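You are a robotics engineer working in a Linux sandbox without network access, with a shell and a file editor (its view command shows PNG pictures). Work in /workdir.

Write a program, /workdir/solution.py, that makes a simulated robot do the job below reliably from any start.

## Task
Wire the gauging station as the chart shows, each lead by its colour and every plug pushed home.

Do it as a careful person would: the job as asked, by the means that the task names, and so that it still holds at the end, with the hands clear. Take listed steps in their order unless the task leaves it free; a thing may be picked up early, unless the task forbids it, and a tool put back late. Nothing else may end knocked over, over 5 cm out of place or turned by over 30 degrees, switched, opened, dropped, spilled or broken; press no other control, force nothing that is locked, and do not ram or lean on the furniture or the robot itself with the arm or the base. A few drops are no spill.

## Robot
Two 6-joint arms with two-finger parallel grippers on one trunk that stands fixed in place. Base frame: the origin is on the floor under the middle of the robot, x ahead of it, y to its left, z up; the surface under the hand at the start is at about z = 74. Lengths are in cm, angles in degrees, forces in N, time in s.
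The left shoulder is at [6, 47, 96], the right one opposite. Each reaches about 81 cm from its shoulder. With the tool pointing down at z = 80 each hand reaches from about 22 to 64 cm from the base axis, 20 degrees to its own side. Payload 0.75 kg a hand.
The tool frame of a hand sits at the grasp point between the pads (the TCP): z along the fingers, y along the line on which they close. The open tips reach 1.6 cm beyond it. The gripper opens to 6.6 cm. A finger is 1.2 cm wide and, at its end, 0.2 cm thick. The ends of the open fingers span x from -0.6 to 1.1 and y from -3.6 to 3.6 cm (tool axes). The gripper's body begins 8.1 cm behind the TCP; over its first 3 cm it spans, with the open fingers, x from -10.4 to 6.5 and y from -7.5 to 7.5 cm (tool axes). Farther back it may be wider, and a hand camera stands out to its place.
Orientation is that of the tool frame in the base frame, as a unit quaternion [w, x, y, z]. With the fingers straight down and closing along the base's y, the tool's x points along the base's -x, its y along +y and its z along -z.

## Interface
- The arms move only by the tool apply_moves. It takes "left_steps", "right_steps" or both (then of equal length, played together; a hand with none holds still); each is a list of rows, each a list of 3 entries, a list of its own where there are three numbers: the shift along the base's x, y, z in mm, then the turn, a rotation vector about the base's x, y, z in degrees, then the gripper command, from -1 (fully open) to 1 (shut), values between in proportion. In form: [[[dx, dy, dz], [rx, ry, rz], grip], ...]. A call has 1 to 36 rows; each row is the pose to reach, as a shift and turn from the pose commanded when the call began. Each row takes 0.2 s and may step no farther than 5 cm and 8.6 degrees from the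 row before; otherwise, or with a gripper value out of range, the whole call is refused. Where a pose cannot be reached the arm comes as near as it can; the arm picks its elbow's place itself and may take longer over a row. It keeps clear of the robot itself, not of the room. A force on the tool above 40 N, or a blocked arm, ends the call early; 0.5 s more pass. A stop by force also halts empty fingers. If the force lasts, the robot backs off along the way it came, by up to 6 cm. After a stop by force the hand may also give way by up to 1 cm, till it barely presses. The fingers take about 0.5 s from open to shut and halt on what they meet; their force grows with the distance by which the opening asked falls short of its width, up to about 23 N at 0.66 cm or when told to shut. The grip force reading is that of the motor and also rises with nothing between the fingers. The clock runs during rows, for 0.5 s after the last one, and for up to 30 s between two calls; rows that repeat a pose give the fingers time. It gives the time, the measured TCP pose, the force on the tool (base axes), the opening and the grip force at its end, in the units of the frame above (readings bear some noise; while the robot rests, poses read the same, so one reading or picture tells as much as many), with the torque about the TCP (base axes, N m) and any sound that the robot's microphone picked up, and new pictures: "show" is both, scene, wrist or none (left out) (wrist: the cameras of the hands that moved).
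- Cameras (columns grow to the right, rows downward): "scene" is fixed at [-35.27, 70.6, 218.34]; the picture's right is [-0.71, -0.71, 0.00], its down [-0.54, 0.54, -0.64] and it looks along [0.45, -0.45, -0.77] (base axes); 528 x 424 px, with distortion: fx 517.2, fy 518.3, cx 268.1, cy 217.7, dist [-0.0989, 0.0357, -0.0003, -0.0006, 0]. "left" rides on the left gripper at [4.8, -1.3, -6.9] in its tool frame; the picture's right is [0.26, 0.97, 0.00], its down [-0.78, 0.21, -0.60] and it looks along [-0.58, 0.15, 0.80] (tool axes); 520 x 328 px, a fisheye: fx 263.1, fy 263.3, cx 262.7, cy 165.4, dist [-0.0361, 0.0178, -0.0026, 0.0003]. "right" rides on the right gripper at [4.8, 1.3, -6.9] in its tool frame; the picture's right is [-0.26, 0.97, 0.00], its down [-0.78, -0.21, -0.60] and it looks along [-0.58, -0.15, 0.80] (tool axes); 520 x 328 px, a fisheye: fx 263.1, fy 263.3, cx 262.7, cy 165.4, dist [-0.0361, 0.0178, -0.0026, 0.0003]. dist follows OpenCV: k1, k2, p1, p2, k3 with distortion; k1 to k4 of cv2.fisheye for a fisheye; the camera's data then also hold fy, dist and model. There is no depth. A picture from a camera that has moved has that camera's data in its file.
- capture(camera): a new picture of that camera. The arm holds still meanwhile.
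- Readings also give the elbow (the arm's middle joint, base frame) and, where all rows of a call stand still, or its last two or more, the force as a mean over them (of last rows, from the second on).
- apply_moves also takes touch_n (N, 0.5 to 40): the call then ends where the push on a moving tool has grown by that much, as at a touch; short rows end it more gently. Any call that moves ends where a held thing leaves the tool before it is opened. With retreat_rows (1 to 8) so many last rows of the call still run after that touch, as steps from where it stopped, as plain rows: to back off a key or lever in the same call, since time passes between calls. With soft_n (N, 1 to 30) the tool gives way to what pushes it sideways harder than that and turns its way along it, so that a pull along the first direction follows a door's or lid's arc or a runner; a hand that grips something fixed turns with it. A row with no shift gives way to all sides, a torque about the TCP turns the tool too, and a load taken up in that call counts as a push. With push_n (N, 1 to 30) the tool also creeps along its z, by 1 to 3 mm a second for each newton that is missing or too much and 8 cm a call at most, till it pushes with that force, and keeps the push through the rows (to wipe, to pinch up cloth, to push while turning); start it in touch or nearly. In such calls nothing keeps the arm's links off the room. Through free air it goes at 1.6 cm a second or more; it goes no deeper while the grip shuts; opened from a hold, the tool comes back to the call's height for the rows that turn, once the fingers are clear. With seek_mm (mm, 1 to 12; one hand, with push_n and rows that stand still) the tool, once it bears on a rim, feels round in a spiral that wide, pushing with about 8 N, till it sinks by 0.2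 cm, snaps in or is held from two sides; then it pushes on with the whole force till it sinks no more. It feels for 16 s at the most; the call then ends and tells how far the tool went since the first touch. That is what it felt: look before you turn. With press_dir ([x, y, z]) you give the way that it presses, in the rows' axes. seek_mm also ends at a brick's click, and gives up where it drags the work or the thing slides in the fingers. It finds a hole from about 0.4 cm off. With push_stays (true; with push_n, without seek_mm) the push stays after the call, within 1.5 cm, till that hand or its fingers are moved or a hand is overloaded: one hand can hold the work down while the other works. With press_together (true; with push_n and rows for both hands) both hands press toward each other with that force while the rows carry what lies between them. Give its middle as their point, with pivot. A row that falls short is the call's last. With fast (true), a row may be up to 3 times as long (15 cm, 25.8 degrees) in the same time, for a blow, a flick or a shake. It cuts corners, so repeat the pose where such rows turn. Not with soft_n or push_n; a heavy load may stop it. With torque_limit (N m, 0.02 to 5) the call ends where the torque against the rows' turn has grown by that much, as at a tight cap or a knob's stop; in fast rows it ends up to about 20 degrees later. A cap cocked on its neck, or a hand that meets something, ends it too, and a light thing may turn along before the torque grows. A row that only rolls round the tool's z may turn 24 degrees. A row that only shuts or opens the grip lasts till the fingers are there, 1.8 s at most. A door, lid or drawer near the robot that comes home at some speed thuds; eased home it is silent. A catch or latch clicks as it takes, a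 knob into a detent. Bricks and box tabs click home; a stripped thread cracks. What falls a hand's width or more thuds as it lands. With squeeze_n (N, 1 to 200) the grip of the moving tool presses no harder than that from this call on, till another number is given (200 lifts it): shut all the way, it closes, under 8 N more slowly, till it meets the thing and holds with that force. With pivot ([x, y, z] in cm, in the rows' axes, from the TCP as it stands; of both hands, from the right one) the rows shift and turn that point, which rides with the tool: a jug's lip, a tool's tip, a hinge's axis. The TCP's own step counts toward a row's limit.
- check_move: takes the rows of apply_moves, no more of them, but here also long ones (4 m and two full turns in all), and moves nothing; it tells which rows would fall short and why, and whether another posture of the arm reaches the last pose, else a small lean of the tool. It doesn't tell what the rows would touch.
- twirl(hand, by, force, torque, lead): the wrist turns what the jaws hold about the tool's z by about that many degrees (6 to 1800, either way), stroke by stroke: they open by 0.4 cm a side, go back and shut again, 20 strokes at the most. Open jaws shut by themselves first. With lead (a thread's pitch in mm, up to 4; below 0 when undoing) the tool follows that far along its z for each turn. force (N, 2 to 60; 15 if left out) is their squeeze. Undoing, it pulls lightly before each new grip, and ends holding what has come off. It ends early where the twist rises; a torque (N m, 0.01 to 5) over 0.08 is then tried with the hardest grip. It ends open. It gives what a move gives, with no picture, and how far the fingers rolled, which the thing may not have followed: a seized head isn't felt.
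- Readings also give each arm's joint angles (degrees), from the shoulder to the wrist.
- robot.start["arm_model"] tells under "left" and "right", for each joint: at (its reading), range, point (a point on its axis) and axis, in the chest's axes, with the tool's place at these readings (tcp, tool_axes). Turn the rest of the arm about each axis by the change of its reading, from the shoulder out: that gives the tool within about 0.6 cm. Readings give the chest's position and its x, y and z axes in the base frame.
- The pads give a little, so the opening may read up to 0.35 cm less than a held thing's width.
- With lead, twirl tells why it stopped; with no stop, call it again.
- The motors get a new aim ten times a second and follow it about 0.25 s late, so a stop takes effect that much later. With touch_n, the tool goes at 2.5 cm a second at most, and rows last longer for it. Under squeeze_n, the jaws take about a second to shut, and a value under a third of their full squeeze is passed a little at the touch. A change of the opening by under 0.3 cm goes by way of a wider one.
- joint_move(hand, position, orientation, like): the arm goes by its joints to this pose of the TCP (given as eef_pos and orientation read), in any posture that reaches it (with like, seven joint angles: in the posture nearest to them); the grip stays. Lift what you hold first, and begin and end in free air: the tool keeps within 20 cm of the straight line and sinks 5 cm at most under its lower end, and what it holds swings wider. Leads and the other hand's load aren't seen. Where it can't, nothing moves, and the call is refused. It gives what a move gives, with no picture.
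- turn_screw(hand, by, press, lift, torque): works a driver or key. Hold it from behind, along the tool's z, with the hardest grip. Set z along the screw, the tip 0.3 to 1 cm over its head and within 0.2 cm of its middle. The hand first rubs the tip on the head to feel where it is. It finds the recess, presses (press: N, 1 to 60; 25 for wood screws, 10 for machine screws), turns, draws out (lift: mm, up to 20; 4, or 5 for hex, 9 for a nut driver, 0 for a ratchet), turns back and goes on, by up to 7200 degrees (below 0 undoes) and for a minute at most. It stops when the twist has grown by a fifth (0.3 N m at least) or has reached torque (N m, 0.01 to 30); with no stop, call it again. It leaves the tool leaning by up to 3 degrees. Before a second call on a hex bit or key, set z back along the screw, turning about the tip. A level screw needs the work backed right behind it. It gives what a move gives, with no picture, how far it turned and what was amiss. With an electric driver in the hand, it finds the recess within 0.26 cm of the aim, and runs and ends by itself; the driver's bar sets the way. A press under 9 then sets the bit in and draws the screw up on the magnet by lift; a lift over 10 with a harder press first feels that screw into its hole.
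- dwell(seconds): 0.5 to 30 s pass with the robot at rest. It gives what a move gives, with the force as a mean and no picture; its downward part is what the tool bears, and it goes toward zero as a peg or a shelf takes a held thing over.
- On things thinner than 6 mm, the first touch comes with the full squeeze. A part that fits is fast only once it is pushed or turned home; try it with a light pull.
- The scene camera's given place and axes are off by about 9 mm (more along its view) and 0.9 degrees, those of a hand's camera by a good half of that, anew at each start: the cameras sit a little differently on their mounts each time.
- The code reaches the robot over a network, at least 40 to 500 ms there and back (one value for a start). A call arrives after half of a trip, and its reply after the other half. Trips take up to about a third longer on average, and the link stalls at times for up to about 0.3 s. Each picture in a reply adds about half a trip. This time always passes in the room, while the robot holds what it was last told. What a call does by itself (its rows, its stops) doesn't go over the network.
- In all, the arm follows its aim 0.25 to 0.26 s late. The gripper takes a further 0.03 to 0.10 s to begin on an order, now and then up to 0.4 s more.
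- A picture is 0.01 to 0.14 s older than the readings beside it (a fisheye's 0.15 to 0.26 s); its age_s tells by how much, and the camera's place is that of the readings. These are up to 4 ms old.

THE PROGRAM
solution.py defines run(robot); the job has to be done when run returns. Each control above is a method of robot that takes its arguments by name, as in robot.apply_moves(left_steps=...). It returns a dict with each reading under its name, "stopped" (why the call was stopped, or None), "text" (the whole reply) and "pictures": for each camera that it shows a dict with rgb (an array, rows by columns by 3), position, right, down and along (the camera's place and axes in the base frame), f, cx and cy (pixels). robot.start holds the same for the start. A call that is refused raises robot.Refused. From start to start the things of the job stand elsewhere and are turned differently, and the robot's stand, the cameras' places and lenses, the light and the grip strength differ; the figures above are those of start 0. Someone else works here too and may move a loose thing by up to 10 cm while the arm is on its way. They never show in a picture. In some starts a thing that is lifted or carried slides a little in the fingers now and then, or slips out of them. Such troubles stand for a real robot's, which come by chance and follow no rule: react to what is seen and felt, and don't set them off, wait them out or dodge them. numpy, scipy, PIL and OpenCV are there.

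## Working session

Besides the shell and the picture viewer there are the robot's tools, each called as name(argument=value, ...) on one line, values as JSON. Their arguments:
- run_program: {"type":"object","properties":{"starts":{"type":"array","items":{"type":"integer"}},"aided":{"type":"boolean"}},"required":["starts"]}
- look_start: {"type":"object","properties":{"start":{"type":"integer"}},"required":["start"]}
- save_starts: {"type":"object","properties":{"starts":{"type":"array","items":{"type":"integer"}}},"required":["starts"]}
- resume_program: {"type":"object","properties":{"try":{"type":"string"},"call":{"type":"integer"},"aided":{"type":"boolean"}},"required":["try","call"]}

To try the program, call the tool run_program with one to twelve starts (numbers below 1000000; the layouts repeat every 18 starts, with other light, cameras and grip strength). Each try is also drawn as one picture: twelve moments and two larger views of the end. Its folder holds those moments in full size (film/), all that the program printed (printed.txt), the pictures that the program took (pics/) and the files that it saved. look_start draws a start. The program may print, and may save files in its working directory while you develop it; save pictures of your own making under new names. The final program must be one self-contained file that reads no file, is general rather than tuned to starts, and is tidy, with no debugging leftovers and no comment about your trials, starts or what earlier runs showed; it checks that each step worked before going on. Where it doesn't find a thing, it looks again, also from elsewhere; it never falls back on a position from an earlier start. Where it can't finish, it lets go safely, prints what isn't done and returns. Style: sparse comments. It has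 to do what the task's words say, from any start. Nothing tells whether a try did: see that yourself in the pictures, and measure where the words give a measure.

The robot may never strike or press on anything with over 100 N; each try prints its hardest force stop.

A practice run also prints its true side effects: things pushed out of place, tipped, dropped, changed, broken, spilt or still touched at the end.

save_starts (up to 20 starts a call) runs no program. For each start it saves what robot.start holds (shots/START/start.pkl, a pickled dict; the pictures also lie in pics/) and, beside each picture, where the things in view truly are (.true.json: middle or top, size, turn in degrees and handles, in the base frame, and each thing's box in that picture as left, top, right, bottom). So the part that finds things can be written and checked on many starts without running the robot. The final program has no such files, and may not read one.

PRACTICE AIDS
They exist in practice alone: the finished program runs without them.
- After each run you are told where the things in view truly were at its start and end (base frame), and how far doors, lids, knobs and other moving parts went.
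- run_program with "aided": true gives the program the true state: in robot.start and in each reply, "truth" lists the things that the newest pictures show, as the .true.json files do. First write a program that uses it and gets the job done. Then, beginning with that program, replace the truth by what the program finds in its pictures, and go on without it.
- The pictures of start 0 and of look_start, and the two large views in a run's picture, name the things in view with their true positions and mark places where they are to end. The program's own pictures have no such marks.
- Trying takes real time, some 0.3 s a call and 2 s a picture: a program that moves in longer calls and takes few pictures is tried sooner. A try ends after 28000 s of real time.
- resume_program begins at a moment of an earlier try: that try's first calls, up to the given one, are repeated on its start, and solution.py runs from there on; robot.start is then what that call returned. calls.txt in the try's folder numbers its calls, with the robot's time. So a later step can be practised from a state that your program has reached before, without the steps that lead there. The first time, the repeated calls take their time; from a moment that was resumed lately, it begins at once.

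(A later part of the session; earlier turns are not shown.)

```bash
cd /workdir && cat src/a_geom.py src/b_view.py src/f_arm.py
```

```text
"""Wires the gauging station: reads the chart, then plugs in both ends of each lead.

Lengths are in cm. A frame is a rotation matrix whose columns are its axes.
"""
import copy
import functools
import itertools
import re

import cv2
import numpy as np
from PIL import Image, ImageDraw, ImageFont
from scipy.optimize import linear_sum_assignment
from scipy.spatial.transform import Rotation

BENCH = 74.0
HANDS = ('left', 'right')
SIDE = {'left': 1.0, 'right': -1.0}
X, Y, Z = np.eye(3)


# Geometry

def unit(v):
    return v / np.maximum(np.linalg.norm(v, axis=-1, keepdims=True), 1e-9)


def turn(vector):
    return cv2.Rodrigues(np.asarray(vector, float))[0]


def turn_of(frame):
    return Rotation.from_matrix(frame).as_rotvec()


def about_y(angle):
    c, s = np.cos(angle), np.sin(angle)
    return np.array([[c, 0, s], [0, 1, 0], [-s, 0, c]])


def about_z(angle):
    c, s = np.cos(angle), np.sin(angle)
    return np.array([[c, -s, 0], [s, c, 0], [0, 0, 1]])


def heading(vector):
    return float(np.degrees(np.arctan2(vector[1], vector[0])))


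def tool_frame(yaw, pitch, roll=0.0):
    """Fingers down, leaning by pitch toward yaw and by roll about that way; camera behind."""
    return (about_z(np.radians(yaw)) @ turn(np.radians(roll) * X)
            @ about_y(-np.radians(pitch)) @ np.diag([-1.0, 1.0, -1.0]))


def near(first, second, distance, angle):
    """Whether two poses are within a distance and an angle of each other."""
    swing = np.degrees(np.linalg.norm(turn_of(first[1] @ second[1].T)))
    return np.linalg.norm(first[0] - second[0]) < distance and swing < angle


def grid(*axes):
    return np.array(list(itertools.product(*axes)), float)


def box_distance(points, low, high):
    beyond = np.maximum(points - high, low - points)
    return np.linalg.norm(np.maximum(beyond, 0), axis=-1) + np.minimum(beyond.max(axis=-1), 0)


def ramp(value, low, high):
    return np.clip((value - low) / (high - low), 0, 1)


# Pictures

class View:
    """A picture of a hand's fisheye camera, with the camera's pose."""

    def __init__(self, picture):
        self.rgb = picture['rgb'].astype(np.float32)
        self.pos = np.array(picture['position'], float)
        u, _, vt = np.linalg.svd(np.array([picture[k] for k in ('right', 'down', 'along')], float).T)
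        self.frame = u @ vt
        self.focal = np.array([picture['f'], picture['fy']])
        self.centre = np.array([picture['cx'], picture['cy']])
        self.lens = np.append(np.asarray(picture['dist'], float)[3::-1], 1.0)
        self.grey = self.rgb.mean(axis=2)
        self.smooth = cv2.GaussianBlur(self.rgb, (0, 0), 0.6)
        rows, cols = np.indices(self.grey.shape)
        self.round = np.float32(np.linalg.norm((np.dstack([cols, rows]) - self.centre) / self.focal, axis=2) < 0.95)
        self.free = self.round
        self.maps = {}

    def placed(self, pos, frame):
        view = copy.copy(self)
        view.pos, view.frame = pos, frame
        return view

    def project(self, points):
        q = (points - self.pos) @ self.frame
        radius = np.maximum(np.hypot(q[..., 0], q[..., 1]), 1e-9)
        angle = np.minimum(np.arctan2(radius, q[..., 2]), 1.8)
        scale = angle * np.polyval(self.lens, angle ** 2) / radius
        return q[..., :2] * scale[..., None] * self.focal + self.centre

    def rays(self, pixels):
        flat = (np.asarray(pixels, float) - self.centre) / self.focal
        radius = angle = np.linalg.norm(flat, axis=-1, keepdims=True)
        for _ in range(5):
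            angle = radius / np.polyval(self.lens, angle ** 2)
        return np.concatenate([unit(flat) * np.sin(angle), np.cos(angle)], -1) @ self.frame.T

    def sample(self, image, points):
        return pick(image, self.project(points))

    def colour(self, name):
        """How much each pixel looks like a lead's colour, or like 'black' rubber (0 to 1)."""
        if not self.maps:
            self.maps.update(colour_maps(self.smooth))
        return self.maps[name]


def pick(image, pixels):
    """Bilinear samples of an image; 0 outside it."""
    flat = np.asarray(pixels, np.float32).reshape(-1, 2)
    padded = np.pad(flat, ((0, -len(flat) % 256), (0, 0))).reshape(-1, 256, 2)
    values = cv2.remap(image, padded, None, cv2.INTER_LINEAR)
    return values.reshape(-1, *image.shape[2:])[:len(flat)].reshape(*pixels.shape[:-1], *image.shape[2:])


def colour_maps(rgb):
    top, low = rgb.max(axis=2), rgb.min(axis=2)
    plain = (top > np.percentile(top, 55)) & (low > 0.7 * top) & (top < 250)
    tint = np.median(rgb[plain], axis=0) if plain.any() else np.full(3, 150, np.float32)
    balanced = rgb * (tint.mean() / tint)
    r, g, b = (balanced / (balanced.max(axis=2, keepdims=True) + 12)).transpose(2, 0, 1)
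    grey = balanced.mean(axis=2)
    small = cv2.resize(np.minimum(grey, 255).astype(np.uint8), None, fx=0.25, fy=0.25, interpolation=cv2.INTER_AREA)
    lit = np.maximum(small, np.uint8(0.5 * tint.mean()))
    around = cv2.resize(cv2.medianBlur(lit, 21), grey.shape[::-1]).astype(np.float32)
    pale = 1 - ramp(np.maximum(np.maximum(r, g), b) - np.minimum(np.minimum(r, g), b), 0.18, 0.32)
    return {'red': ramp(r - g - np.abs(g - b), 0.12, 0.32),
            'yellow': ramp(np.minimum(g - b, 1.5 * (r - b) - 0.2), 0.18, 0.36),
            'blue': ramp(b - np.maximum(r, g), 0.2, 0.36),
            'green': ramp(g - np.maximum(r, b), 0.12, 0.3),
            'white': ramp(grey / around, 1.03, 1.15) * pale,
            'black': (1 - ramp(balanced.max(axis=2) / tint.mean(), 0.42, 0.66)).astype(np.float32),
            'pale': pale * ramp(grey / tint.mean(), 0.35, 0.55)}


def peaks(score, radius, least):
    """Rows and columns of a map's local maxima, best first."""
    wide = cv2.dilate(score, np.ones((2 * radius + 1,) * 2, np.uint8))
    found = []
    for spot in sorted(np.argwhere((score >= wide) & (score > least)), key=lambda s: -score[tuple(s)]):
        if all(np.abs(spot - other).max() > radius for other in found):
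            found.append(spot)
    return found


def edge_offsets(profile, offsets, weight):
    """Where each row of edge strengths peaks, to a fraction of a step, and how strongly."""
    best = np.clip(np.argmax(profile * weight, axis=1), 1, len(offsets) - 2)
    rows = np.arange(len(profile))
    a, b, c = (profile[rows, best + k] for k in (-1, 0, 1))
    shift = np.clip(0.5 * (a - c) / np.minimum(a - 2 * b + c, -1e-6), -1, 1)
    return offsets[best] + shift * (offsets[1] - offsets[0]), b


def pose_step(view, pos, frame, model, normals, gaps, weights, prior):
    """One robust Gauss-Newton step that moves a model's outline onto the edges found.

    prior is (pos, frame, spread): the expected pose and its spread, in that frame's axes.
    """
    pos0, frame0, spread = prior
    arms = model @ frame.T
    pixels = view.project(pos + arms)
    moves = [np.broadcast_to(a, arms.shape) for a in frame0.T] + [np.cross(a, arms) for a in frame0.T]
    jac = np.array([((view.project(pos + arms + 1e-3 * m) - pixels) * normals).sum(1) for m in moves]).T / 1e-3
    away = np.r_[pos - pos0, turn_of(frame @ frame0.T)].reshape(2, 3) @ frame0
    stiff = 1 / np.asarray(spread) ** 2
    step = np.zeros(6)
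    for width in (2.5, 1.2, 0.7):
        w = weights / (1 + ((gaps - jac @ step) / width) ** 2)
        step = np.linalg.solve(jac.T * w @ jac + np.diag(stiff), jac.T * w @ gaps - stiff * away.ravel())
    return pos + frame0 @ step[:3], turn(frame0 @ step[3:]) @ frame, gaps - jac @ step


# Arms. Joints: shoulder turn and lift, elbow, forearm roll, wrist bend, tool roll.

UPPER_ARM, FOREARM, WRIST, ELBOW_KINK = 30.594, 30.0, 20.0, np.radians(11.31)
JOINT_RANGE = np.radians([(-175, 175), (-104, 70), (2, 178), (-175, 175), (-105, 126), (-175, 175)])
STICTION = np.radians([0.1, 0.6, 0.4, 0.2, 0.2, 0.3])
STIFFNESS = np.array([6500, 21500, 35000, 2300, 9000, 1000])  # N cm per radian
FULL_OPENING = 6.6


def shoulder(hand):
    return np.array([6.0, 47.0 * SIDE[hand], 96.0])


def linkage(hand, q):
    """The tool's place and frame, and each joint's axis and a point on it."""
    swung = about_z(q[0])
    elbow = shoulder(hand) + UPPER_ARM * (swung @ about_y(q[1] + ELBOW_KINK))[:, 2]
    forearm = swung @ about_y(q[1] + q[2])
    wrist = elbow + FOREARM * forearm[:, 2]
    rolled = forearm @ about_z(q[3])
    frame = rolled @ about_y(q[4]) @ about_z(q[5])
    axes = np.array([Z, swung[:, 1], swung[:, 1], forearm[:, 2], rolled[:, 1], frame[:, 2]])
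    points = np.array([shoulder(hand), shoulder(hand), elbow, wrist, wrist, wrist])
    return wrist + WRIST * frame[:, 2], frame, axes, points


def joints_for(hand, pos, frame):
    """The elbow-up posture for a pose; the elbow is straight where the pose is out of reach."""
    wrist = pos - WRIST * frame[:, 2] - shoulder(hand)
    span = min(np.linalg.norm(wrist), UPPER_ARM + FOREARM - 1e-3)
    swing = np.arctan2(wrist[1], wrist[0])
    lift = (np.arctan2(np.hypot(wrist[0], wrist[1]), wrist[2])
            - np.arccos((UPPER_ARM ** 2 + span ** 2 - FOREARM ** 2) / (2 * UPPER_ARM * span)))
    bend = np.arccos((span ** 2 - UPPER_ARM ** 2 - FOREARM ** 2) / (2 * UPPER_ARM * FOREARM))
    rest = (about_z(swing) @ about_y(lift + bend)).T @ frame
    return np.array([swing, lift - ELBOW_KINK, bend + ELBOW_KINK, np.arctan2(rest[1, 2], rest[0, 2]),
                     np.arccos(np.clip(rest[2, 2], -1, 1)), np.arctan2(rest[2, 1], -rest[2, 0])])


def straight_leg(hand, q, pos, frame, stride):
    """Postures along a straight line to a pose; the tool rolls the way that its range allows."""
    start, first = linkage(hand, q)[:2]
    normal = np.cross(first[:, 2], frame[:, 2])
    tilt = unit(normal) * np.arctan2(np.linalg.norm(normal), first[:, 2] @ frame[:, 2])
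    short = turn_of((turn(tilt) @ first).T @ frame)[2]
    legs = []
    for roll in (short, short - np.copysign(2 * np.pi, short)):
        swing = np.degrees(np.hypot(roll, np.linalg.norm(tilt)))
        shares = np.linspace(0, 1, int(max(np.linalg.norm(pos - start) / stride, swing / 6)) + 2)
        legs.append(np.array([joints_for(hand, start + s * (pos - start), turn(s * tilt) @ first @ about_z(s * roll))
                              for s in shares]))
    return min(legs, key=lambda leg: np.abs(np.diff(leg[:, 5])).max() > 1.5 * np.pi)


def joint_leg(hand, q, goal, stride):
    """Postures along a straight line in the joints."""
    for count in itertools.count(2):
        leg = np.linspace(q, goal, count)
        poses = [linkage(hand, posture)[:2] for posture in leg]
        if all(near(a, b, stride, 6) for a, b in zip(poses, poses[1:])) and np.abs(leg[1] - q).max() < 0.2:
            return leg


class Arm:
    """An arm's state, with what has been learnt of its joints' offsets and its camera's mount."""

    def __init__(self, hand, readings):
        self.hand, self.grip = hand, -1.0
        self.offsets, self.lag = np.zeros(6), np.zeros(6)
        self.read(readings)
        view = View(readings['pictures'][hand])
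        pos, frame = linkage(hand, self.joints)[:2]
        self.given_mount = self.measured_mount = self.mount = ((view.pos - pos) @ frame, frame.T @ view.frame)
        self.mount_fits = []

    def read(self, readings):
        sign = -SIDE[self.hand]
        q = np.radians(readings[self.hand + '_joint angles'])[[0, 1, 3, 4, 5, 6]] * [sign, 1, 1, sign, 1, sign]
        pos, frame, axes, points = linkage(self.hand, q)
        told = Rotation.from_quat(np.roll(readings[self.hand + '_orientation'], -1)).as_matrix()
        jac = np.r_[np.cross(axes, pos - points).T, 8 * axes.T]
        miss = np.r_[readings[self.hand + '_eef_pos'] - pos, 8 * turn_of(told @ frame.T)]
        self.joints = q + np.linalg.solve(jac.T @ jac + 50 * np.eye(6), jac.T @ miss)
        self.width = readings[self.hand + '_width']

    @property
    def pose(self):
        return linkage(self.hand, self.joints + self.offsets)[:2]

    def open_to(self, width):
        self.grip = float(1 - 2 * width / FULL_OPENING)

    def place(self, view):
        pos, frame = linkage(self.hand, view.joints + self.offsets)[:2]
        view.pos, view.frame = pos + frame @ self.mount[0], frame @ self.mount[1]

    def view(self, picture):
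        view = View(picture)
        view.hand, view.joints, view.marks = self.hand, self.joints, {}
        if len(self.mount_fits) < 5 and self.width > 6:
            self.measure_mount(view)
        view.free = view.round * (1 - finger_mask(view.placed(*self.mount), self.width))
        self.place(view)
        return view

    def measure_mount(self, view):
        pos, frame, score = fit_mount(view.placed(*self.given_mount), self.width)
        if score > 0.75:
            self.mount_fits.append(np.r_[pos, turn_of(frame @ self.given_mount[1].T)])
            fit = np.median(self.mount_fits, axis=0)
            self.measured_mount = self.mount = (fit[:3], turn(fit[3:]) @ self.given_mount[1])

    def strain(self, pos, frame):
        """0 for an easy posture, rising to 1 at the limits of the arm."""
        q = joints_for(self.hand, pos, frame) - self.offsets
        room = np.degrees(np.minimum(q - JOINT_RANGE[:, 0], JOINT_RANGE[:, 1] - q)).min()
        return max((25 - room) / 21, (50 - np.degrees(q[2] - ELBOW_KINK)) / 34, (35 - np.degrees(q[4])) / 25, 0)

    def eased(self, pos, frame):
        """The pose itself or, where the wrist would be too straight, one nearer the bench's middle."""
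        poses = [(pos + k * np.array([1, -2 * SIDE[self.hand], 0]), frame) for k in range(6)]
        return min(poses, key=lambda pose: max(self.strain(*pose), 0.6))

    def route(self, stops, stride):
        """Joint readings through these poses, straight unless the wrist would flip on the way."""
        route = [self.joints + self.offsets]
        for pos, frame in stops:
            leg = straight_leg(self.hand, route[-1], pos, frame, stride)
            if leg[:, 4].min() < np.radians(15) or np.abs(np.diff(leg, axis=0)).max() > np.radians(25):
                leg = joint_leg(self.hand, route[-1], leg[-1], stride)
            route += list(leg[1:])
        return [q - self.offsets for q in route[1:]] or [self.joints]

    def levers(self):
        """How the fingertips move with each joint."""
        pos, frame, axes, pivots = linkage(self.hand, self.joints + self.offsets)
        return np.cross(axes, pos + frame[:, 2] - pivots)

    def slide(self, way):
        """How the fingertips slide along a wall for each cm that they are sent into it."""
        give = self.levers().T @ (self.levers() @ way / STIFFNESS)
        return way - give / (give @ way)

    def rows(self, route, forces=()):
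        """Rows for a route. Each joint's aim is led by its stiction, and by what it yields to the row's force."""
        pos0, frame0 = linkage(self.hand, self.joints + self.lag)[:2]
        rows, lead, before = [], self.lag, self.joints
        for q, force in itertools.zip_longest(route, forces, fillvalue=np.zeros(3)):
            lead = np.clip(lead + 4 * (q - before), -STICTION, STICTION)
            self.aim, self.lead, before = q + lead + self.levers() @ force / STIFFNESS, lead, q
            pos, frame = linkage(self.hand, self.aim)[:2]
            rows.append([(10 * (pos - pos0)).tolist(), np.degrees(turn_of(frame @ frame0.T)).tolist(), self.grip])
        return rows

    def arrive(self, readings, completed, touching):
        before = self.joints
        self.read(readings)
        self.lag = (self.aim - self.joints) * completed
        if completed and not touching:
            slid = ramp(np.abs(self.joints - before), np.radians(0.5), np.radians(2))
            self.lag = (1 - slid) * np.clip(self.lag, -STICTION, STICTION) + slid * self.lead


class Body:
    """The robot's two arms, moved in true coordinates, and its ear for the sockets' latches."""

    def __init__(self, robot):
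        self.robot = robot
        self.arms = {hand: Arm(hand, robot.start) for hand in HANDS}
        self.latched = 0

    def listen(self, reply):
        heard = ' '.join(re.findall(r'^heard: (.*)', reply['text'], re.MULTILINE))
        self.latched += heard.count('snap') - heard.count('pop')
        return reply

    def call(self, rows, touching=False):
        reply = self.listen(self.robot.apply_moves(**{hand + '_steps': steps for hand, steps in rows.items()}))
        completed = not reply['stopped'] and 'out of reach' not in reply['text']
        for hand in rows:
            self.arms[hand].arrive(reply, completed, touching)
        return completed

    def move(self, stops, stride=2.7, rest=1):
        """Takes each hand through its list of poses; False if something stopped it."""
        routes = {hand: self.arms[hand].route(poses, stride) for hand, poses in stops.items()}
        count = max(map(len, routes.values())) + rest
        return all(self.call({hand: self.arms[hand].rows([route[min(k, len(route) - 1)] for k in part])
                              for hand, route in routes.items()})
                   for part in np.array_split(range(count), -(-count // 27)))

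    def push(self, hand, stops, force):
        """Takes a hand through its poses against something, leans on that with a force and eases off."""
        arm = self.arms[hand]
        route = arm.route(stops, 0.3)
        steps = int(np.linalg.norm(force) / 4) + 1
        shares = np.r_[np.zeros(len(route) - 1), np.linspace(0, 1, steps + 1)[1:], np.ones(4), np.linspace(1, 0, steps + 1)[1:]]
        route += route[-1:] * (len(shares) - len(route))
        return self.call({hand: arm.rows(route, np.outer(shares, force))}, touching=True)

    def set_opening(self, hand, width):
        self.arms[hand].open_to(width)
        return self.move({hand: []}, rest=3)

    def look(self, hand):
        return self.arms[hand].view(self.listen(self.robot.capture(camera=hand))['pictures'][hand])
```

```bash
cd /workdir && cat src/c_plug.py src/d_socket.py src/e_finger.py
```

```text
# Plugs. A plug's frame sits in the middle of its body, with x along the pin.

COLOURS = ('red', 'yellow', 'blue', 'green', 'white')
BODY_HALF = np.array([1.4, 0.75, 0.75])
PIN_TIP = 2.2
LYING = BENCH + BODY_HALF[2]


def circle(x, radius, count=24):
    angles = np.arange(count) * 2 * np.pi / count
    return np.c_[np.full(count, x), radius * np.cos(angles), radius * np.sin(angles)]


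def rounded_box(half, radius):
    ball = unit(grid(*[np.linspace(0, 1, 4)] * 3)[1:])
    return ((half - radius + radius * ball) * grid(*[(-1, 1)] * 3)[:, None]).reshape(-1, 3)


BODY = rounded_box(BODY_HALF, 0.35)
BOOT = np.r_[circle(-1.4, 0.48), circle(-2.62, 0.3)]
CORD = np.r_[circle(-2.62, 0.26), circle(-3.6, 0.36)]


class Plug:
    def __init__(self, colour, pos, frame, score=0.0):
        self.colour, self.pos, self.frame = colour, pos, frame
        self.score = self.merit = score

    @property
    def axis(self):
        return self.frame[:, 0]

    @property
    def ahead(self):
        return unit(self.axis * [1, 1, 0])

    def shifted(self, distance):
        return Plug(self.colour, self.pos + distance * self.ahead, self.frame)

    def carried(self, pos, frame):
        """A plug that is given in a tool's frame, with the tool at this pose."""
        return Plug(self.colour, pos + frame @ self.pos, frame @ self.frame)


def outline(view, pos, frame, cloud):
    """The silhouette of a convex cloud: model points on it, their pixels and outward normals, the polygon."""
    pixels = view.project(pos + cloud @ frame.T)
    order = cv2.convexHull(pixels.astype(np.float32), returnPoints=False).ravel()
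    order = np.append(order, order[0])
    sides = np.diff(pixels[order], axis=0)
    run = np.r_[0, np.cumsum(np.linalg.norm(sides, axis=1))]
    stops = np.linspace(0, run[-1], int(np.clip(run[-1] / 1.5, 16, 110)), endpoint=False)
    model = np.array([np.interp(stops, run, cloud[order, k]) for k in range(3)]).T
    along = unit(sides[np.searchsorted(run, stops, side='right') - 1])
    return model, view.project(pos + model @ frame.T), along[:, ::-1] * [1, -1], pixels[order]


def inside(polygon, pixels, margin=0.0):
    normals = unit(np.diff(polygon, axis=0))[:, ::-1] * [1, -1]
    return (pixels @ normals.T - (polygon[:-1] * normals).sum(1)).max(axis=1) < margin


def plug_outline(view, pos, frame):
    """The visible contour of body and boot, and which of its points belong to the boot."""
    body, boot, cord = (outline(view, pos, frame, cloud) for cloud in (BODY, BOOT, CORD))
    from_behind = (view.pos - pos) @ frame[:, 0] < -BODY_HALF[0] - 1.0
    keep_body = ~inside(boot[3], body[1], 1.0)
    keep_boot = ~inside(cord[3], boot[1], 0.5) & (from_behind | ~inside(body[3], boot[1], 1.0))
    model, pixels, normals = (np.r_[body[k][keep_body], boot[k][keep_boot]] for k in range(3))
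    return model, pixels, normals, np.arange(len(model)) >= keep_body.sum()


def fit_plug(view, colour, pos, frame, prior, reaches):
    """Refines a plug's pose on the edges of its body and boot; the score is the share that fits."""
    own = view.colour('pale' if colour == 'white' else colour)
    for reach in reaches:
        model, pixels, normals, on_boot = plug_outline(view, pos, frame)
        offsets = np.linspace(-reach - 0.5, reach + 0.5, int(4 * reach) + 3)
        line = pixels[:, None] + normals[:, None] * offsets[:, None]
        inner, outer = line - 0.9 * normals[:, None], line + 0.9 * normals[:, None]
        strength = np.linalg.norm(pick(view.smooth, outer) - pick(view.smooth, inner), axis=2)
        deep, far = line - 1.8 * normals[:, None], line + 1.8 * normals[:, None]
        body = pick(own, deep) * (1 if colour == 'white' else 1 - 0.8 * pick(own, far))
        boot = pick(view.colour('black'), deep) * (pick(view.grey, outer) > pick(view.grey, inner))
        belongs = np.where(on_boot[:, None], boot, body) + 0.02
        gaps, found = edge_offsets(strength, offsets, belongs * np.exp(-0.5 * (offsets / reach) ** 2))
        right_side = belongs[np.arange(len(gaps)), np.abs(offsets - gaps[:, None]).argmin(1)]
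        seen = pick(view.free, pixels) > 0.99
        weights = ramp(found, 6, 40) * ramp(right_side, 0.1, 0.5) * seen
        pos, frame, misses = pose_step(view, pos, frame, model, normals, gaps, 2 * weights, prior)
    fits = (np.abs(misses) < 1.0) * ramp(weights, 0.05, 0.3)
    return Plug(colour, pos, frame, float(fits.mean()))


def plug_likeness(view, colour, pos, axis):
    """How well plugs at these places and with these axes explain the picture's colours."""
    across = unit(np.cross(axis, pos - view.pos))

    def mean(name, spots):
        points = pos[:, None] + spots[:, :1] * axis[:, None] + spots[:, 1:] * across[:, None]
        return view.sample(view.colour(name), points).mean(axis=1)

    boot = grid((-2.3, -2.0), (-0.12, 0.12))
    return (mean(colour, grid((-0.9, -0.45, 0, 0.45, 0.9), (-0.45, 0, 0.45)))
            - 0.7 * mean(colour, grid((-0.8, 0, 0.8), (-1.35, 1.35)))
            - 0.3 * mean(colour, grid((2.4,), (-0.4, 0, 0.4)))
            + 0.6 * mean('black', boot) - 0.3 * mean(colour, boot)
            - 0.4 * mean('black', grid((-2.4, -2.1), (-0.95, 0.95)))
            + 0.25 * mean(colour, grid((-3.3, -3.0), (0,))))


def plug_at(view, colour, spot, height_doubt):
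    """The plug that lies best near a spot, or None."""
    trials = grid(np.radians(np.arange(0, 360, 12)), np.arange(-0.9, 1, 0.3), np.arange(-0.9, 1, 0.3))
    axes = np.c_[np.cos(trials[:, 0]), np.sin(trials[:, 0]), np.zeros(len(trials))]
    places = spot + np.c_[trials[:, 1:], np.zeros(len(trials))]
    likeness = plug_likeness(view, colour, places, axes)
    best = np.argmax(likeness)
    if likeness[best] < 0.7:
        return None
    pos, frame = places[best], about_z(trials[best, 0])
    reach = np.clip(90 / np.linalg.norm(pos - view.pos), 2, 7)
    prior = (pos, frame, (1, 1, height_doubt, 0.12, 0.06, 0.4))
    plug = fit_plug(view, colour, pos, frame, prior, (reach, 0.7 * reach, 2, 1.5, 1.5))
    plug.merit = plug.score + plug_likeness(view, colour, plug.pos[None], plug.axis[None])[0]
    return plug if plug.score > 0.45 and plug.merit > 1.5 else None


def find_plugs(view, colours, on_bench, height_doubt=0.3):
    """The plugs of these colours that lie on the bench, best first."""
    xs, ys = np.arange(12, 70, 0.2), view.pos[1] + np.arange(-45, 45, 0.2)
    plane = np.stack(np.broadcast_arrays(xs[:, None], ys, LYING), -1)
    pixels = view.project(plane)
    allowed = (np.linalg.norm(plane - view.pos, axis=2) < 3.2 * (view.pos[2] - LYING)) & on_bench(plane)
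    allowed &= cv2.dilate(pick(view.colour('black') * view.free, pixels), np.ones((25, 25), np.uint8)) > 0.3
    plugs = []
    for colour in colours:
        top = pick(view.colour(colour) * view.free, pixels)
        blobs = (cv2.GaussianBlur(top, (0, 0), 2.3) - cv2.blur(top, (35, 35))) * allowed
        plugs += [plug_at(view, colour, plane[tuple(spot)], height_doubt) for spot in peaks(blobs, 6, 0.36)[:15]]
    plugs = sorted(filter(None, plugs), key=lambda p: -p.merit)
    return [p for k, p in enumerate(plugs) if all(np.linalg.norm(p.pos - q.pos) > 1.3 for q in plugs[:k])]


def refit_plug(view, expected, along, up, spread):
    """A plug near its expected pose, looked for at these shifts along and above its axis."""
    fits = []
    for tilt in np.radians([0, -15, 15]):
        frame = expected.frame @ about_y(tilt)
        places = expected.pos + grid(along, (0,), up) @ frame.T
        likeness = plug_likeness(view, expected.colour, places, np.tile(frame[:, 0], (len(places), 1)))
        pos = places[np.argmax(likeness - 0.2 * np.linalg.norm(places - expected.pos, axis=1))]
        prior = (expected.pos, expected.frame, spread)
        fits.append(fit_plug(view, expected.colour, pos, frame, prior, (8, 6, 4, 2, 1.5, 1.5)))
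    return max(fits, key=lambda plug: plug.score)


def crossing(view, plug):
    """Where along a plug another lead seems to pass over it, and that lead's slope; None if none does."""
    lines = grid(np.arange(-2.7, 2.8, 0.15), np.radians(np.arange(-60, 61, 10)))
    middles = plug.pos + Z + lines[:, :1] * plug.ahead
    along = np.cos(lines[:, 1:]) * np.cross(Z, plug.ahead) + np.sin(lines[:, 1:]) * plug.ahead
    run = np.linspace(-1.5, 1.5, 13)
    points = middles[:, None] + run[:, None] * along[:, None]
    beside = 0.7 * np.cross(along, Z)[:, None]
    seen = view.sample(view.free, points) > 0.99
    scores = np.zeros(len(lines))
    for colour in set(COLOURS) - {plug.colour}:
        on, before, behind = (view.sample(view.colour(colour), points + k * beside) for k in (0, 1, -1))
        ridge = (on - 0.5 * (before + behind)) * seen
        shares = [ridge[:, part].sum(1) / np.maximum(seen[:, part].sum(1), least)
                  for part, least in ((np.abs(run) < 0.6, 3), (np.abs(run) < 2, 9))]
        scores = np.maximum(scores, np.minimum(*shares))
    place, angle = lines[scores > scores.max() - 0.05].mean(axis=0)
    crossing.score = scores.max()
    return (place, np.tan(angle)) if scores.max() > 0.55 else None
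# Sockets. A socket's frame sits on the face of its box, with x into the hole.

DISC, RIM = 0.8, 1.0


def face_points(pos, frame, across, up):
    """Points of a face as an upright picture seen from the front."""
    return pos - np.asarray(across)[None, :, None] * frame[:, 1] + np.asarray(up)[::-1, None, None] * frame[:, 2]


def ring_likeness(view, places, frame, scale=1.0):
    """How much brighter than its dark disc the rim is, in most directions."""
    spokes = circle(0, scale, 16) @ frame.T

    def at(radius):
        points = places[:, None] + radius * spokes
        return np.log(view.sample(view.grey, points) + 8), view.sample(view.free, points) > 0.99

    (rim, rim_seen), (disc, disc_seen) = at((DISC + RIM) / 2), at(0.75 * DISC)
    seen = rim_seen & disc_seen
    contrast = np.clip(rim - disc, -0.3, 0.45) * seen
    return contrast.sum(1) / np.maximum(seen.sum(1), 9) / 0.45


def fit_ring(view, pos, frame, spread, reaches=(3, 2, 1.5)):
    """Refines a socket's place on the edge between disc and rim; returns it and the share that fits."""
    model = circle(0, DISC, 48)
    prior = (pos, frame, np.r_[spread, 1e-4, 1e-4, 1e-4])
    for reach in reaches:
        pixels = view.project(pos + model @ frame.T)
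        along = unit(np.roll(pixels, -1, 0) - np.roll(pixels, 1, 0))
        normals = along[:, ::-1] * [1, -1]
        normals *= np.sign((normals * (pixels - pixels.mean(0))).sum(1))[:, None]
        offsets = np.linspace(-reach - 0.5, reach + 0.5, int(4 * reach) + 3)
        line = pixels[:, None] + normals[:, None] * offsets[:, None]
        inner, outer = (pick(view.smooth, line + s * normals[:, None]).mean(axis=2) for s in (-0.7, 0.7))
        gaps, found = edge_offsets(outer - inner, offsets, np.exp(-0.5 * (offsets / reach) ** 2) / (inner + 30))
        weights = ramp(found / (inner.min(axis=1) + 10), 0.05, 0.25) * (pick(view.free, pixels) > 0.99)
        pos, _, misses = pose_step(view, pos, frame, model, normals, gaps, 4 * weights, prior)
    return pos, float(((np.abs(misses) < 0.6) * ramp(weights, 0.1, 0.5)).mean())


def find_rings(view, ahead=55.0):
    """Socket-like rings on faces that look toward the robot from about that far ahead."""
    step = 0.12
    across, up = np.arange(-45, 45, step), np.arange(-7, 7, step)
    plane = face_points(np.array([ahead, view.pos[1], BENCH + 4]), np.eye(3), across, up)
    front = np.log(view.sample(view.grey, plane) + 8)
    free = cv2.erode(view.sample(view.free, plane), np.ones((13, 13), np.uint8)) > 0.99
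    radii = np.hypot(*np.meshgrid(*[np.arange(-11, 12) * step] * 2))
    scales = (0.72, 0.82, 0.92, 1.03, 1.15, 1.3)
    scores = []
    for scale in scales:
        rim = np.exp(-0.5 * ((radii / scale - (DISC + RIM) / 2) / 0.06) ** 2)
        disc = radii / scale < DISC - 0.12
        scores.append(cv2.filter2D(front, -1, (rim / rim.sum() - disc / disc.sum()).astype(np.float32)))
    rings = []
    for spot in map(tuple, peaks(np.max(scores, axis=0) * free, 8, 0.2)[:60]):
        scale = scales[np.argmax([s[spot] for s in scores])]
        pos = view.pos + (plane[spot] - view.pos) / scale
        if ring_likeness(view, pos[None], np.eye(3))[0] > 0.4:
            pos, score = fit_ring(view, pos, np.eye(3), (3, 3, 3), (2, 1.5, 1.5))
            if score > 0.7:
                rings.append((pos, score))
    return rings


# Fingers, in the tool's frame, with y counted outward from the pad

def prism(rows):
    """A convex part from rows of x, z, inner y and outer y."""
    rows = np.asarray(rows, float)
    return np.r_[rows[:, [0, 2, 1]], rows[:, [0, 3, 1]]]


BLADE = prism([(-0.2, 1.6, 0, 0.2), (0.78, 1.6, 0, 0.17), (1.82, -3.5, 0.5, 2.38), (-2.62, -5.15, 0.66, 2.38)])
KNUCKLE = prism([(1.77 + x, z - 5.15, 0.5, 2.55) for _, x, z in circle(0, 1.0, 12)])
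FINGER_BASE = prism([(2.0, -5.3, 0.5, 2.55), (2.6, -8.1, 0.6, 2.2), (-1.4, -7.2, 0.8, 2.5), (-2.5, -5.5, 0.7, 2.5)])


def both_fingers(part, width, sides=(1, -1)):
    return [(part + width / 2 * Y) * [1, side, 1] for side in sides]


def finger_mask(view, width, sides=(1, -1)):
    """Where the fingers hide the room, for a view that is placed in the tool's frame."""
    mask = np.zeros(view.grey.shape, np.uint8)
    for part, margin in ((BLADE, 5), (KNUCKLE, 13), (FINGER_BASE, 13)):
        for cloud in both_fingers(part, width, sides):
            polygon = [np.round(outline(view, np.zeros(3), np.eye(3), cloud)[1]).astype(np.int32)]
            cv2.fillPoly(mask, polygon, 1)
            cv2.polylines(mask, polygon, True, 1, margin)
    return mask


def blade_outline(view, pos, frame, width, origin):
    knuckles = [outline(view, pos, frame, cloud - origin)[3] for cloud in both_fingers(KNUCKLE, width)]
    blades = [outline(view, pos, frame, cloud - origin) for cloud in both_fingers(BLADE, width)]
    model, pixels, normals = (np.concatenate([blade[k] for blade in blades]) for k in range(3))
    keep = (model + origin)[:, 2] > -3.2
    keep &= ~inside(knuckles[0], pixels, 6) & ~inside(knuckles[1], pixels, 6) & (pick(view.free, pixels) > 0.99)
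    return model[keep], pixels[keep], normals[keep]


def fit_mount(view, width):
    """Where a camera truly sits on its tool, from the fingers' edges; the view is placed in the tool's frame."""
    light = np.log(view.smooth.mean(axis=2) + 10)
    model, _, normals = blade_outline(view, view.pos, np.eye(3), width, view.pos)
    across = np.arange(-1.35, 1.36, 0.15)
    places = view.pos + grid(across, across, np.arange(-2.6, 2.61, 0.2)) @ view.frame.T
    pixels = view.project(places[:, None] + model[::3])
    contrast = pick(light, pixels + 4 * normals[::3]) - pick(light, pixels - 4 * normals[::3])
    pos, frame = places[np.argmax(np.clip(contrast, -0.3, 0.6).sum(1))], np.eye(3)
    prior = (view.pos, np.eye(3), [0.6] * 3 + [0.006] * 3)
    for reach in (7, 5, 3, 2, 2):
        model, pixels, normals = blade_outline(view, pos, frame, width, view.pos)
        offsets = np.linspace(-reach - 0.5, reach + 0.5, 4 * reach + 3)
        line = pixels[:, None] + normals[:, None] * offsets[:, None]
        inner, outer = (pick(view.grey, line + s * normals[:, None]) for s in (-0.8, 0.8))
        gaps, found = edge_offsets(outer - inner, offsets, np.exp(-0.5 * (offsets / reach) ** 2))
        weights = ramp(found, 4, 20)
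        pos, frame, misses = pose_step(view, pos, frame, model, normals, gaps, 0.3 * weights, prior)
    return view.pos + (view.pos - pos) @ frame, frame.T @ view.frame, float(((np.abs(misses) < 1.5) * weights).mean())
```

```bash
cd /workdir && cat src/g_station.py src/h_chart.py src/i_survey.py
```

```text
# Lettering

@functools.lru_cache(None)
def letters(text):
    sheet = Image.new('L', (50 * len(text) + 40, 100))
    ImageDraw.Draw(sheet).text((10, 10), text, 255, ImageFont.load_default(60), stroke_width=2)
    ink = np.array(sheet.crop(sheet.getbbox()), np.float32) / 255
    return cv2.resize(ink, None, fx=0.6 if len(text) > 1 else 0.52, fy=0.5, interpolation=cv2.INTER_AREA)


def lettering(across, up, text, middle, height, widest):
    """The ink of a line of text, sampled as face_points samples a face."""
    ink = letters(text)
    scale = max(ink.shape[0] / height, ink.shape[1] / widest)
    pixels = np.stack(np.meshgrid((across - middle[0]) * scale, (middle[1] - up[::-1]) * scale), -1)
    return pick(ink, pixels + (np.array(ink.shape[::-1]) - 1) / 2)


def detail(image, fine, coarse):
    return cv2.GaussianBlur(image, (0, 0), fine) - cv2.GaussianBlur(image, (0, 0), coarse)


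def correlation(image, seen, pattern, least_seen):
    """Normalised correlation of a pattern with the seen part of an image, at each shift."""
    seen, pattern = seen.astype(np.float32), pattern.astype(np.float32)
    image, ones = (image - image.mean()) * seen, np.ones_like(pattern)
    count, i, ii, p, pp, ip = (cv2.matchTemplate(a, b, cv2.TM_CCORR) for a, b in (
        (seen, ones), (image, ones), (image ** 2, ones), (seen, pattern), (seen, pattern ** 2), (image, pattern)))
    count = np.maximum(count, 1)
    spread = np.sqrt(np.maximum((ii - i * i / count) * (pp - p * p / count), 0)) + 0.02 * count
    return (ip - i * p / count) / spread * (count >= least_seen * pattern.size)


# The station. A box's frame sits on its face at the height of the sockets, with x into the box.

SOCKET_HEIGHT = BENCH + 4.0
FIXTURE, AMPLIFIER, HAND_KEY, PRINTER = BOXES = ('PROBE FIXTURE', 'GAUGE AMPLIFIER', 'HAND KEY', 'SLIP PRINTER')
SOCKETS = {(FIXTURE, 'A'): 6.0, (FIXTURE, 'B'): 0.0, (FIXTURE, 'C'): -6.0,
           (AMPLIFIER, '1'): 10.72, (AMPLIFIER, '2'): 5.36, (AMPLIFIER, '3'): 0.0,
           (AMPLIFIER, 'KEY'): -5.36, (AMPLIFIER, 'PRINT'): -10.72, (HAND_KEY, 'KEY'): 0.0, (PRINTER, 'DATA'): 0.0}
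SOLIDS = {FIXTURE: [((0, -10, -4), (11, 10, 3)), ((2.5, -7.5, 3), (11, 7.5, 9)), ((1, -12.6, -4), (10, 12.6, -3.2))],
          AMPLIFIER: [((0, -13.8, -4), (10, 13.8, 7)), ((1, -16.4, -4), (9, 16.4, -3.2)),
                      ((11, -35, -4), (40, 35, 33))],
          HAND_KEY: [((0, -3, -4), (6, 3, 4)), ((1, -5.6, -4), (5, 5.6, -3.2))],
          PRINTER: [((0, -5, -4), (13, 5, 4.5)), ((2, -4, 4.5), (13, 4, 9)), ((1, -7.6, -4), (12, 7.6, -3.2))]}


class Station:
    def __init__(self, boxes):
        self.boxes, self.seated = boxes, {}

    def box(self, name):
        x, y, yaw = self.boxes[name]
        return np.array([x, y, SOCKET_HEIGHT]), about_z(yaw)

    def socket(self, socket):
        pos, frame = self.box(socket[0])
        return pos + SOCKETS[socket] * frame[:, 1], frame

    def in_front(self, distance, y, z, yaw, pitch):
        """A tool's pose so far in front of the row of boxes."""
        pos, frame = self.box(AMPLIFIER)
        x = pos[0] - (distance + (y - pos[1]) * frame[1, 0]) / frame[0, 0]
        return np.array([x, y, z]), tool_frame(heading(frame[:, 0]) + yaw, pitch)

    def distance(self, points):
        """How far in front of the row."""
        pos, frame = self.box(AMPLIFIER)
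        return (pos - points) @ frame[:, 0]

    def clearance(self, points):
        """How far the points are from the nearest box or seated plug; below 0 inside."""
        least = np.full(points.shape[:-1], np.inf)
        for name, solids in SOLIDS.items():
            pos, frame = self.box(name)
            local = (points - pos) @ frame
            for low, high in solids:
                least = np.minimum(least, box_distance(local, low, high))
        for pos, frame in map(self.socket, self.seated):
            least = np.minimum(least, box_distance((points - pos) @ frame, (-4.2, -0.8, -0.8), (0, 0.8, 0.8)))
        return least

    def on_bench(self, points):
        pos, frame = self.box(AMPLIFIER)
        local = (points - pos) @ frame
        free = (np.abs(local[..., 0] + 17) < 22) & (np.abs(local[..., 1] + 3) < 55)
        close = free & (local[..., 0] > -1)
        free[close] = self.clearance(points[close] + 0.5 * Z) > 0.4
        return free


def label_scores(view, pos, frame):
    """How well the print over a ring reads as each socket's label."""
    across, up = np.arange(-2.8, 2.81, 0.1), np.arange(0.8, 3.11, 0.1)
    scores = np.full(len(SOCKETS), -1.0)
    for tilt in (-0.1, 0, 0.1):
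        points = face_points(pos, frame @ turn(tilt * X), across, up)
        tile, seen = detail(view.sample(view.grey, points), 0.6, 2.5), view.sample(view.free, points) > 0.99
        for k, (box, text) in enumerate(SOCKETS):
            ink = detail(lettering(across, up, text, (0, 1.95), 1.35, 4.05), 1.1, 2.5)[3:-3, 4:-4]
            scores[k] = max(scores[k], correlation(tile, seen, -ink if box == AMPLIFIER else ink, 0.9).max())
    return scores


def name_sockets(view):
    """Marks the sockets whose labels can be read in a view; gives their rough places."""
    best = {}
    for pos, _ in find_rings(view):
        scores = label_scores(view, pos, np.eye(3))
        second, first = np.sort(scores)[-2:]
        socket = list(SOCKETS)[scores.argmax()]
        if first > max(0.6, second + 0.06, best.get(socket, (0,))[0]):
            best[socket] = (first, pos)
    view.marks.update({socket: view.project(pos) for socket, (_, pos) in best.items()})
    return {socket: pos for socket, (_, pos) in best.items()}


def spot_socket(view, pos, frame, doubt):
    """Finds a socket's ring near where it should be; gives its place and how much of it fits."""
    sight = unit(pos - view.pos)
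    steps = np.arange(-doubt, doubt + 0.01, 0.1)
    places = pos + grid((0,), steps, steps) @ frame.T
    likeness = ring_likeness(view, places, frame)
    if likeness.max() < 0.25 or sight @ frame[:, 0] < 0.3:
        return pos, 0.0
    return fit_ring(view, places[likeness.argmax()], frame, (doubt, 1, 1), (2, 1.5, 1.5))


def adjust(arms, station, plugs, views, doubts):
    """Fits joint offsets, camera mounts, boxes and plugs' places to the views' marks.

    doubts: the pixel misses that still count as good, round by round.
    """
    ends = np.cumsum([0] + [12] * len(arms) + [3] * (len(station.boxes) + len(plugs)))
    slots = dict(zip([*arms, *station.boxes, *plugs], map(slice, ends[:-1], ends[1:])))
    for doubt in doubts:
        terms = [view_terms(arms[view.hand], station, view, slots, ends[-1], doubt) for view in views if view.marks]
        terms += prior_terms(arms, station, plugs, slots, np.eye(ends[-1]))
        jac, miss = (np.concatenate([term[k] for term in terms]) for k in range(2))
        step = np.linalg.solve(jac.T @ jac + 1e-3 * np.eye(ends[-1]), jac.T @ miss)
        for hand, arm in arms.items():
            own = step[slots[hand]]
            arm.offsets = arm.offsets + own[:6]
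            arm.mount = (arm.mount[0] + own[6:9], turn(own[9:]) @ arm.mount[1])
        for name in station.boxes:
            station.boxes[name] = station.boxes[name] + step[slots[name]]
        for plug in plugs:
            plug.pos = plug.pos + step[slots[plug]]
        for view in views:
            arms[view.hand].place(view)


def view_terms(arm, station, view, slots, size, doubt):
    _, frame, axes, pivots = linkage(arm.hand, view.joints + arm.offsets)
    points = np.array([station.socket(mark)[0] if mark in SOCKETS else mark.pos for mark in view.marks])
    pixels = view.project(points)
    slopes = (view.project(points[:, None] + 1e-3 * np.eye(3)) - pixels[:, None]).transpose(0, 2, 1) / 1e-3
    motion = np.zeros((len(points), size, 3))
    for row, mark, point in zip(motion, view.marks, points):
        row[slots[arm.hand]] = -np.r_[np.cross(axes, point - pivots), frame.T, np.cross(frame.T, point - view.pos)]
        if mark in SOCKETS:
            row[slots[mark[0]]] = X, Y, np.cross(Z, point - station.box(mark[0])[0])
        else:
            row[slots[mark]] = np.eye(3)
    jac = (slopes @ motion.transpose(0, 2, 1)).reshape(-1, size)
    miss = np.array(list(view.marks.values())) - pixels
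    spread = np.array([0.3 if mark in SOCKETS else 0.6 for mark in view.marks])
    spread *= max(1, doubt / 2) * (1 + (np.linalg.norm(miss, axis=1) / doubt) ** 2)
    play = jac[:, slots[arm.hand]][:, :6] * np.radians(0.12)
    whiten = np.linalg.inv(np.linalg.cholesky(np.diag(np.repeat(spread, 2) ** 2) + play @ play.T))
    return whiten @ jac, whiten @ miss.ravel()


def prior_terms(arms, station, plugs, slots, eye):
    terms = []
    for hand, arm in arms.items():
        pos, frame = arm.measured_mount
        away = np.r_[arm.offsets, arm.mount[0] - pos, turn_of(arm.mount[1] @ frame.T)]
        spread = np.r_[np.radians([1.2, 1.2, 1.2, 3, 3, 3]), [0.05] * 3, [0.004] * 3]
        terms.append((eye[slots[hand]] / spread[:, None], -away / spread))
    for plug in plugs:
        terms.append((eye[slots[plug]][2:] / 0.12, [(LYING - plug.pos[2]) / 0.12]))
    first = next(iter(station.boxes))
    for name in list(station.boxes)[1:]:
        (pos0, frame), pos = station.box(first), station.box(name)[0]
        rows0, rows = eye[slots[first]], eye[slots[name]]
        out_of_row = frame[:2, 0] @ (rows - rows0)[:2] + (pos - pos0) @ frame[:, 1] * rows0[2]
        terms.append((np.array([out_of_row / 0.5, (rows - rows0)[2] / 0.01]),
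                      [(pos0 - pos) @ frame[:, 0] / 0.5, (station.boxes[first] - station.boxes[name])[2] / 0.01]))
    return terms


# The chart: five rows, each a coloured lead between two cells that name a box and a socket

CHART_LEAN = np.radians(30)
CHART_ROWS = 4.88 * np.arange(2, -3, -1)
CHART_CELLS = [(side * 13.3, row) for row in CHART_ROWS for side in (-1, 1)]


@functools.lru_cache(None)
def chart_pattern(step):
    """What is dark on and around any such chart."""
    across, up = np.arange(-23, 23.01, 0.1), np.arange(-14, 18.51, 0.1)
    u, v = np.meshgrid(across, up[::-1])
    ink = lettering(across, up, 'GAUGING STATION: LEADS', (-0.55, 14.55), 2.05, 37.3)
    ink += 0.5 * ((np.abs(u) > 21) | (v > 16.8))
    for row in CHART_ROWS:
        ink += 0.8 * (np.abs(v - row) < np.where(np.abs(u) > 5.8, 0.75, 0.4)) * (np.abs(u) < 7)
        ink += 0.4 * (np.abs(v - row - 1.35) < 0.65) * (np.abs(u) < 3)
        ink += 0.35 * (np.abs(v - row - 1.25) < 0.5) * (np.abs(np.abs(u) - 13.3) < 5.4)
        ink += 0.5 * (np.abs(v - row + 0.72) < 1.0) * (np.abs(np.abs(u) - 13.3) < 1.0)
    return -detail(ink.astype(np.float32), 4, 14)[::step, ::step]


def find_chart(view, station):
    """The middle of the chart's middle row, its frame and how well it matches."""
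    origin, facing = station.box(AMPLIFIER)
    across, up = np.arange(-55, 55, 0.4), np.arange(-24, 26, 0.4)
    light = view.rgb.min(axis=2)

    def trial(depth, yaw, lean):
        frame = facing @ about_z(yaw) @ about_y(CHART_LEAN + lean)
        middle = origin + depth * facing[:, 0] + 18 * Z
        points = face_points(middle, frame, across, up)
        match = correlation(detail(view.sample(light, points), 0.7, 3.5), view.sample(view.free, points) > 0.99,
                            chart_pattern(4), 0.6)
        row, col = np.unravel_index(match.argmax(), match.shape)
        return points[row, col] - 23 * frame[:, 1] - 18.5 * frame[:, 2], frame, float(match.max())

    best = max(grid(np.arange(10, 36, 3), (-0.2, 0, 0.2), (0,)), key=lambda p: trial(*p)[2])
    for scale in (1, 0.5, 0.25):
        for step in np.diag([1.5, 0.1, 0.05]) * scale:
            best = max((best, best - step, best + step), key=lambda p: trial(*p)[2])
    return trial(*best)


def read_chart(view, pos, frame):
    """How well each cell names each socket and each row shows each colour; NaN where hidden."""
    cells, rows = np.zeros((len(CHART_CELLS), len(SOCKETS))), np.zeros((len(CHART_ROWS), len(COLOURS)))
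    across = np.arange(-6, 6.01, 0.15)
    lines = ((0, 1.25, 1.15, 10.8, 0.3), (1, -0.72, 2.1, 10.8, 0.7))
    for scores, (u, v) in zip(cells, CHART_CELLS):
        for part, level, height, widest, weight in lines:
            up = level + np.arange(-0.5 * height - 0.7, 0.5 * height + 0.71, 0.15)
            points = face_points(pos, frame, u + across, v + up)
            tile, seen = detail(view.sample(view.grey, points), 0.6, 3), view.sample(view.free, points) > 0.99
            if seen[4:-4, 8:-8].mean() < 0.9:
                scores[:] = np.nan
            for k, socket in enumerate(SOCKETS):
                ink = detail(lettering(across, up, socket[part], (0, level), height, widest), 1.3, 3)
                scores[k] += weight * correlation(tile, seen, -ink[4:-4, 5:-5], 0.7).max()
    for scores, v in zip(rows, CHART_ROWS):
        points = face_points(pos, frame, np.arange(-6, 6.1, 0.5), v + np.arange(-0.4, 0.41, 0.2))
        seen = (view.sample(view.free, points) > 0.99).all(axis=0)
        shares = [view.sample(view.colour(c), points).max(axis=0) @ seen / max(seen.sum(), 1) for c in COLOURS[:-1]]
        scores[:] = np.append(shares, 0.6 - 2 * max(shares)) if seen.sum() > 8 else np.nan
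    return cells, rows


def sure_choice(readings, least):
    """The best one-to-one choice over several readings, or None if it is in doubt."""
    readings = np.array(readings)
    counts = np.isfinite(readings).sum(axis=0)
    scores = np.nansum(readings, axis=0) / np.maximum(counts, 1)
    rows, choice = linear_sum_assignment(-scores)
    chosen = scores[rows, choice]
    by_swap = chosen[:, None] + chosen - scores[:, choice] - scores[:, choice].T + np.eye(len(rows))
    return choice if (chosen < least).sum() <= 1 and by_swap.min() > 0.04 else None


def wiring_of(readings):
    """The two sockets of each colour, or None while the chart has not been read for sure."""
    if not readings:
        return None
    cells, rows = (sure_choice([reading[k] for reading in readings], 0.25) for k in range(2))
    if cells is None or rows is None:
        return None
    return {COLOURS[c]: [list(SOCKETS)[k] for k in pair] for c, pair in zip(rows, cells.reshape(-1, 2))}


# The survey: boxes, chart, and the arms' own errors

class Unfinished(Exception):
    pass


def look_from(body, left, right):
    for arm in body.arms.values():
        arm.open_to(FULL_OPENING)
    body.move({hand: [body.arms[hand].eased(*pose)] for hand, pose in zip(HANDS, (left, right))}, rest=2)
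    return [body.look(hand) for hand in HANDS]


def find_station(body):
    """Finds the four boxes by their sockets' labels; gives the station and the views taken."""
    views, guesses = [], {name: [] for name in BOXES}
    stands = [(35, 24, -10), (35, 2, -34), (36, 36, -22), (36, 13, -46), (28, 20, -16), (28, 0, -38)]
    for count, (x, *ys) in enumerate(stands):
        for view in look_from(body, *[(np.array([x, y, 89.0]), tool_frame(0, 45)) for y in ys]):
            views.append(view)
            for socket, pos in name_sockets(view).items():
                guesses[socket[0]].append(pos - SOCKETS[socket] * Y)
        if count and all(guesses.values()) and all(sum(len(v.marks) for v in views if v.hand == h) > 4 for h in HANDS):
            station = Station({name: np.append(np.median(guesses[name], axis=0)[:2], 0) for name in BOXES})
            adjust(body.arms, station, [], views, (60, 30, 15, 8, 4, 2, 2))
            return station, views
    raise Unfinished('the boxes were not found')


def mark_sockets(view, station, doubt):
    for socket in SOCKETS:
        view.marks.pop(socket, None)
        pos, frame = station.socket(socket)
        if np.linalg.norm(pos - view.pos) < 42 and view.sample(view.free, pos[None])[0] > 0.99:
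            found, score = spot_socket(view, pos, frame, doubt)
            if score > 0.85:
                view.marks[socket] = view.project(found)


def mark_plugs(views, station):
    """Marks the plugs that show in two or more views."""
    sightings = {}
    for view in views:
        for plug in find_plugs(view, COLOURS, station.on_bench, 1.0):
            if plug.score > 0.75:
                same = [p for p in sightings if p.colour == plug.colour and np.linalg.norm(p.pos - plug.pos) < 3]
                sightings.setdefault(same[0] if same else plug, []).append((view, view.project(plug.pos)))
    plugs = [plug for plug, seen in sightings.items() if len(seen) > 1]
    for plug in plugs:
        for view, pixel in sightings[plug]:
            view.marks[plug] = pixel
    return plugs


def calibrate(body, station, views):
    """Adds views from both sides and fits the arms and the station to all of them."""
    for yaw, *ys in ((55, 11, -36), (-55, 26, -14)):
        for view in look_from(body, *[station.in_front(16, y, 88, yaw, 25) for y in ys]):
            name_sockets(view)
            views.append(view)
    adjust(body.arms, station, [], views, (30, 15, 8, 4, 2))
    for view in views:
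        mark_sockets(view, station, 1.0)
    adjust(body.arms, station, [], views, (8, 4, 2))
    plugs = mark_plugs(views, station)
    adjust(body.arms, station, plugs, views, (15, 8, 4, 2, 2))


def read_wiring(body, station, views):
    readings = []

    def read(view):
        pos, frame, match = find_chart(view, station)
        if match > 0.5:
            readings.append(read_chart(view, pos, frame))

    for view in views:
        read(view)
    for distance, left, right, pitch in ((20, 8, -22, 54), (16, 20, -10, 58), (26, 2, -32, 52), (16, 12, -26, 44)):
        poses = [station.in_front(distance, y, 106, -0.9 * (y - station.box(AMPLIFIER)[0][1]), pitch)
                 for y in (left, right)]
        for view in look_from(body, *poses):
            read(view)
        wiring = wiring_of(readings)
        if wiring:
            return wiring
    raise Unfinished('the chart could not be read')
```

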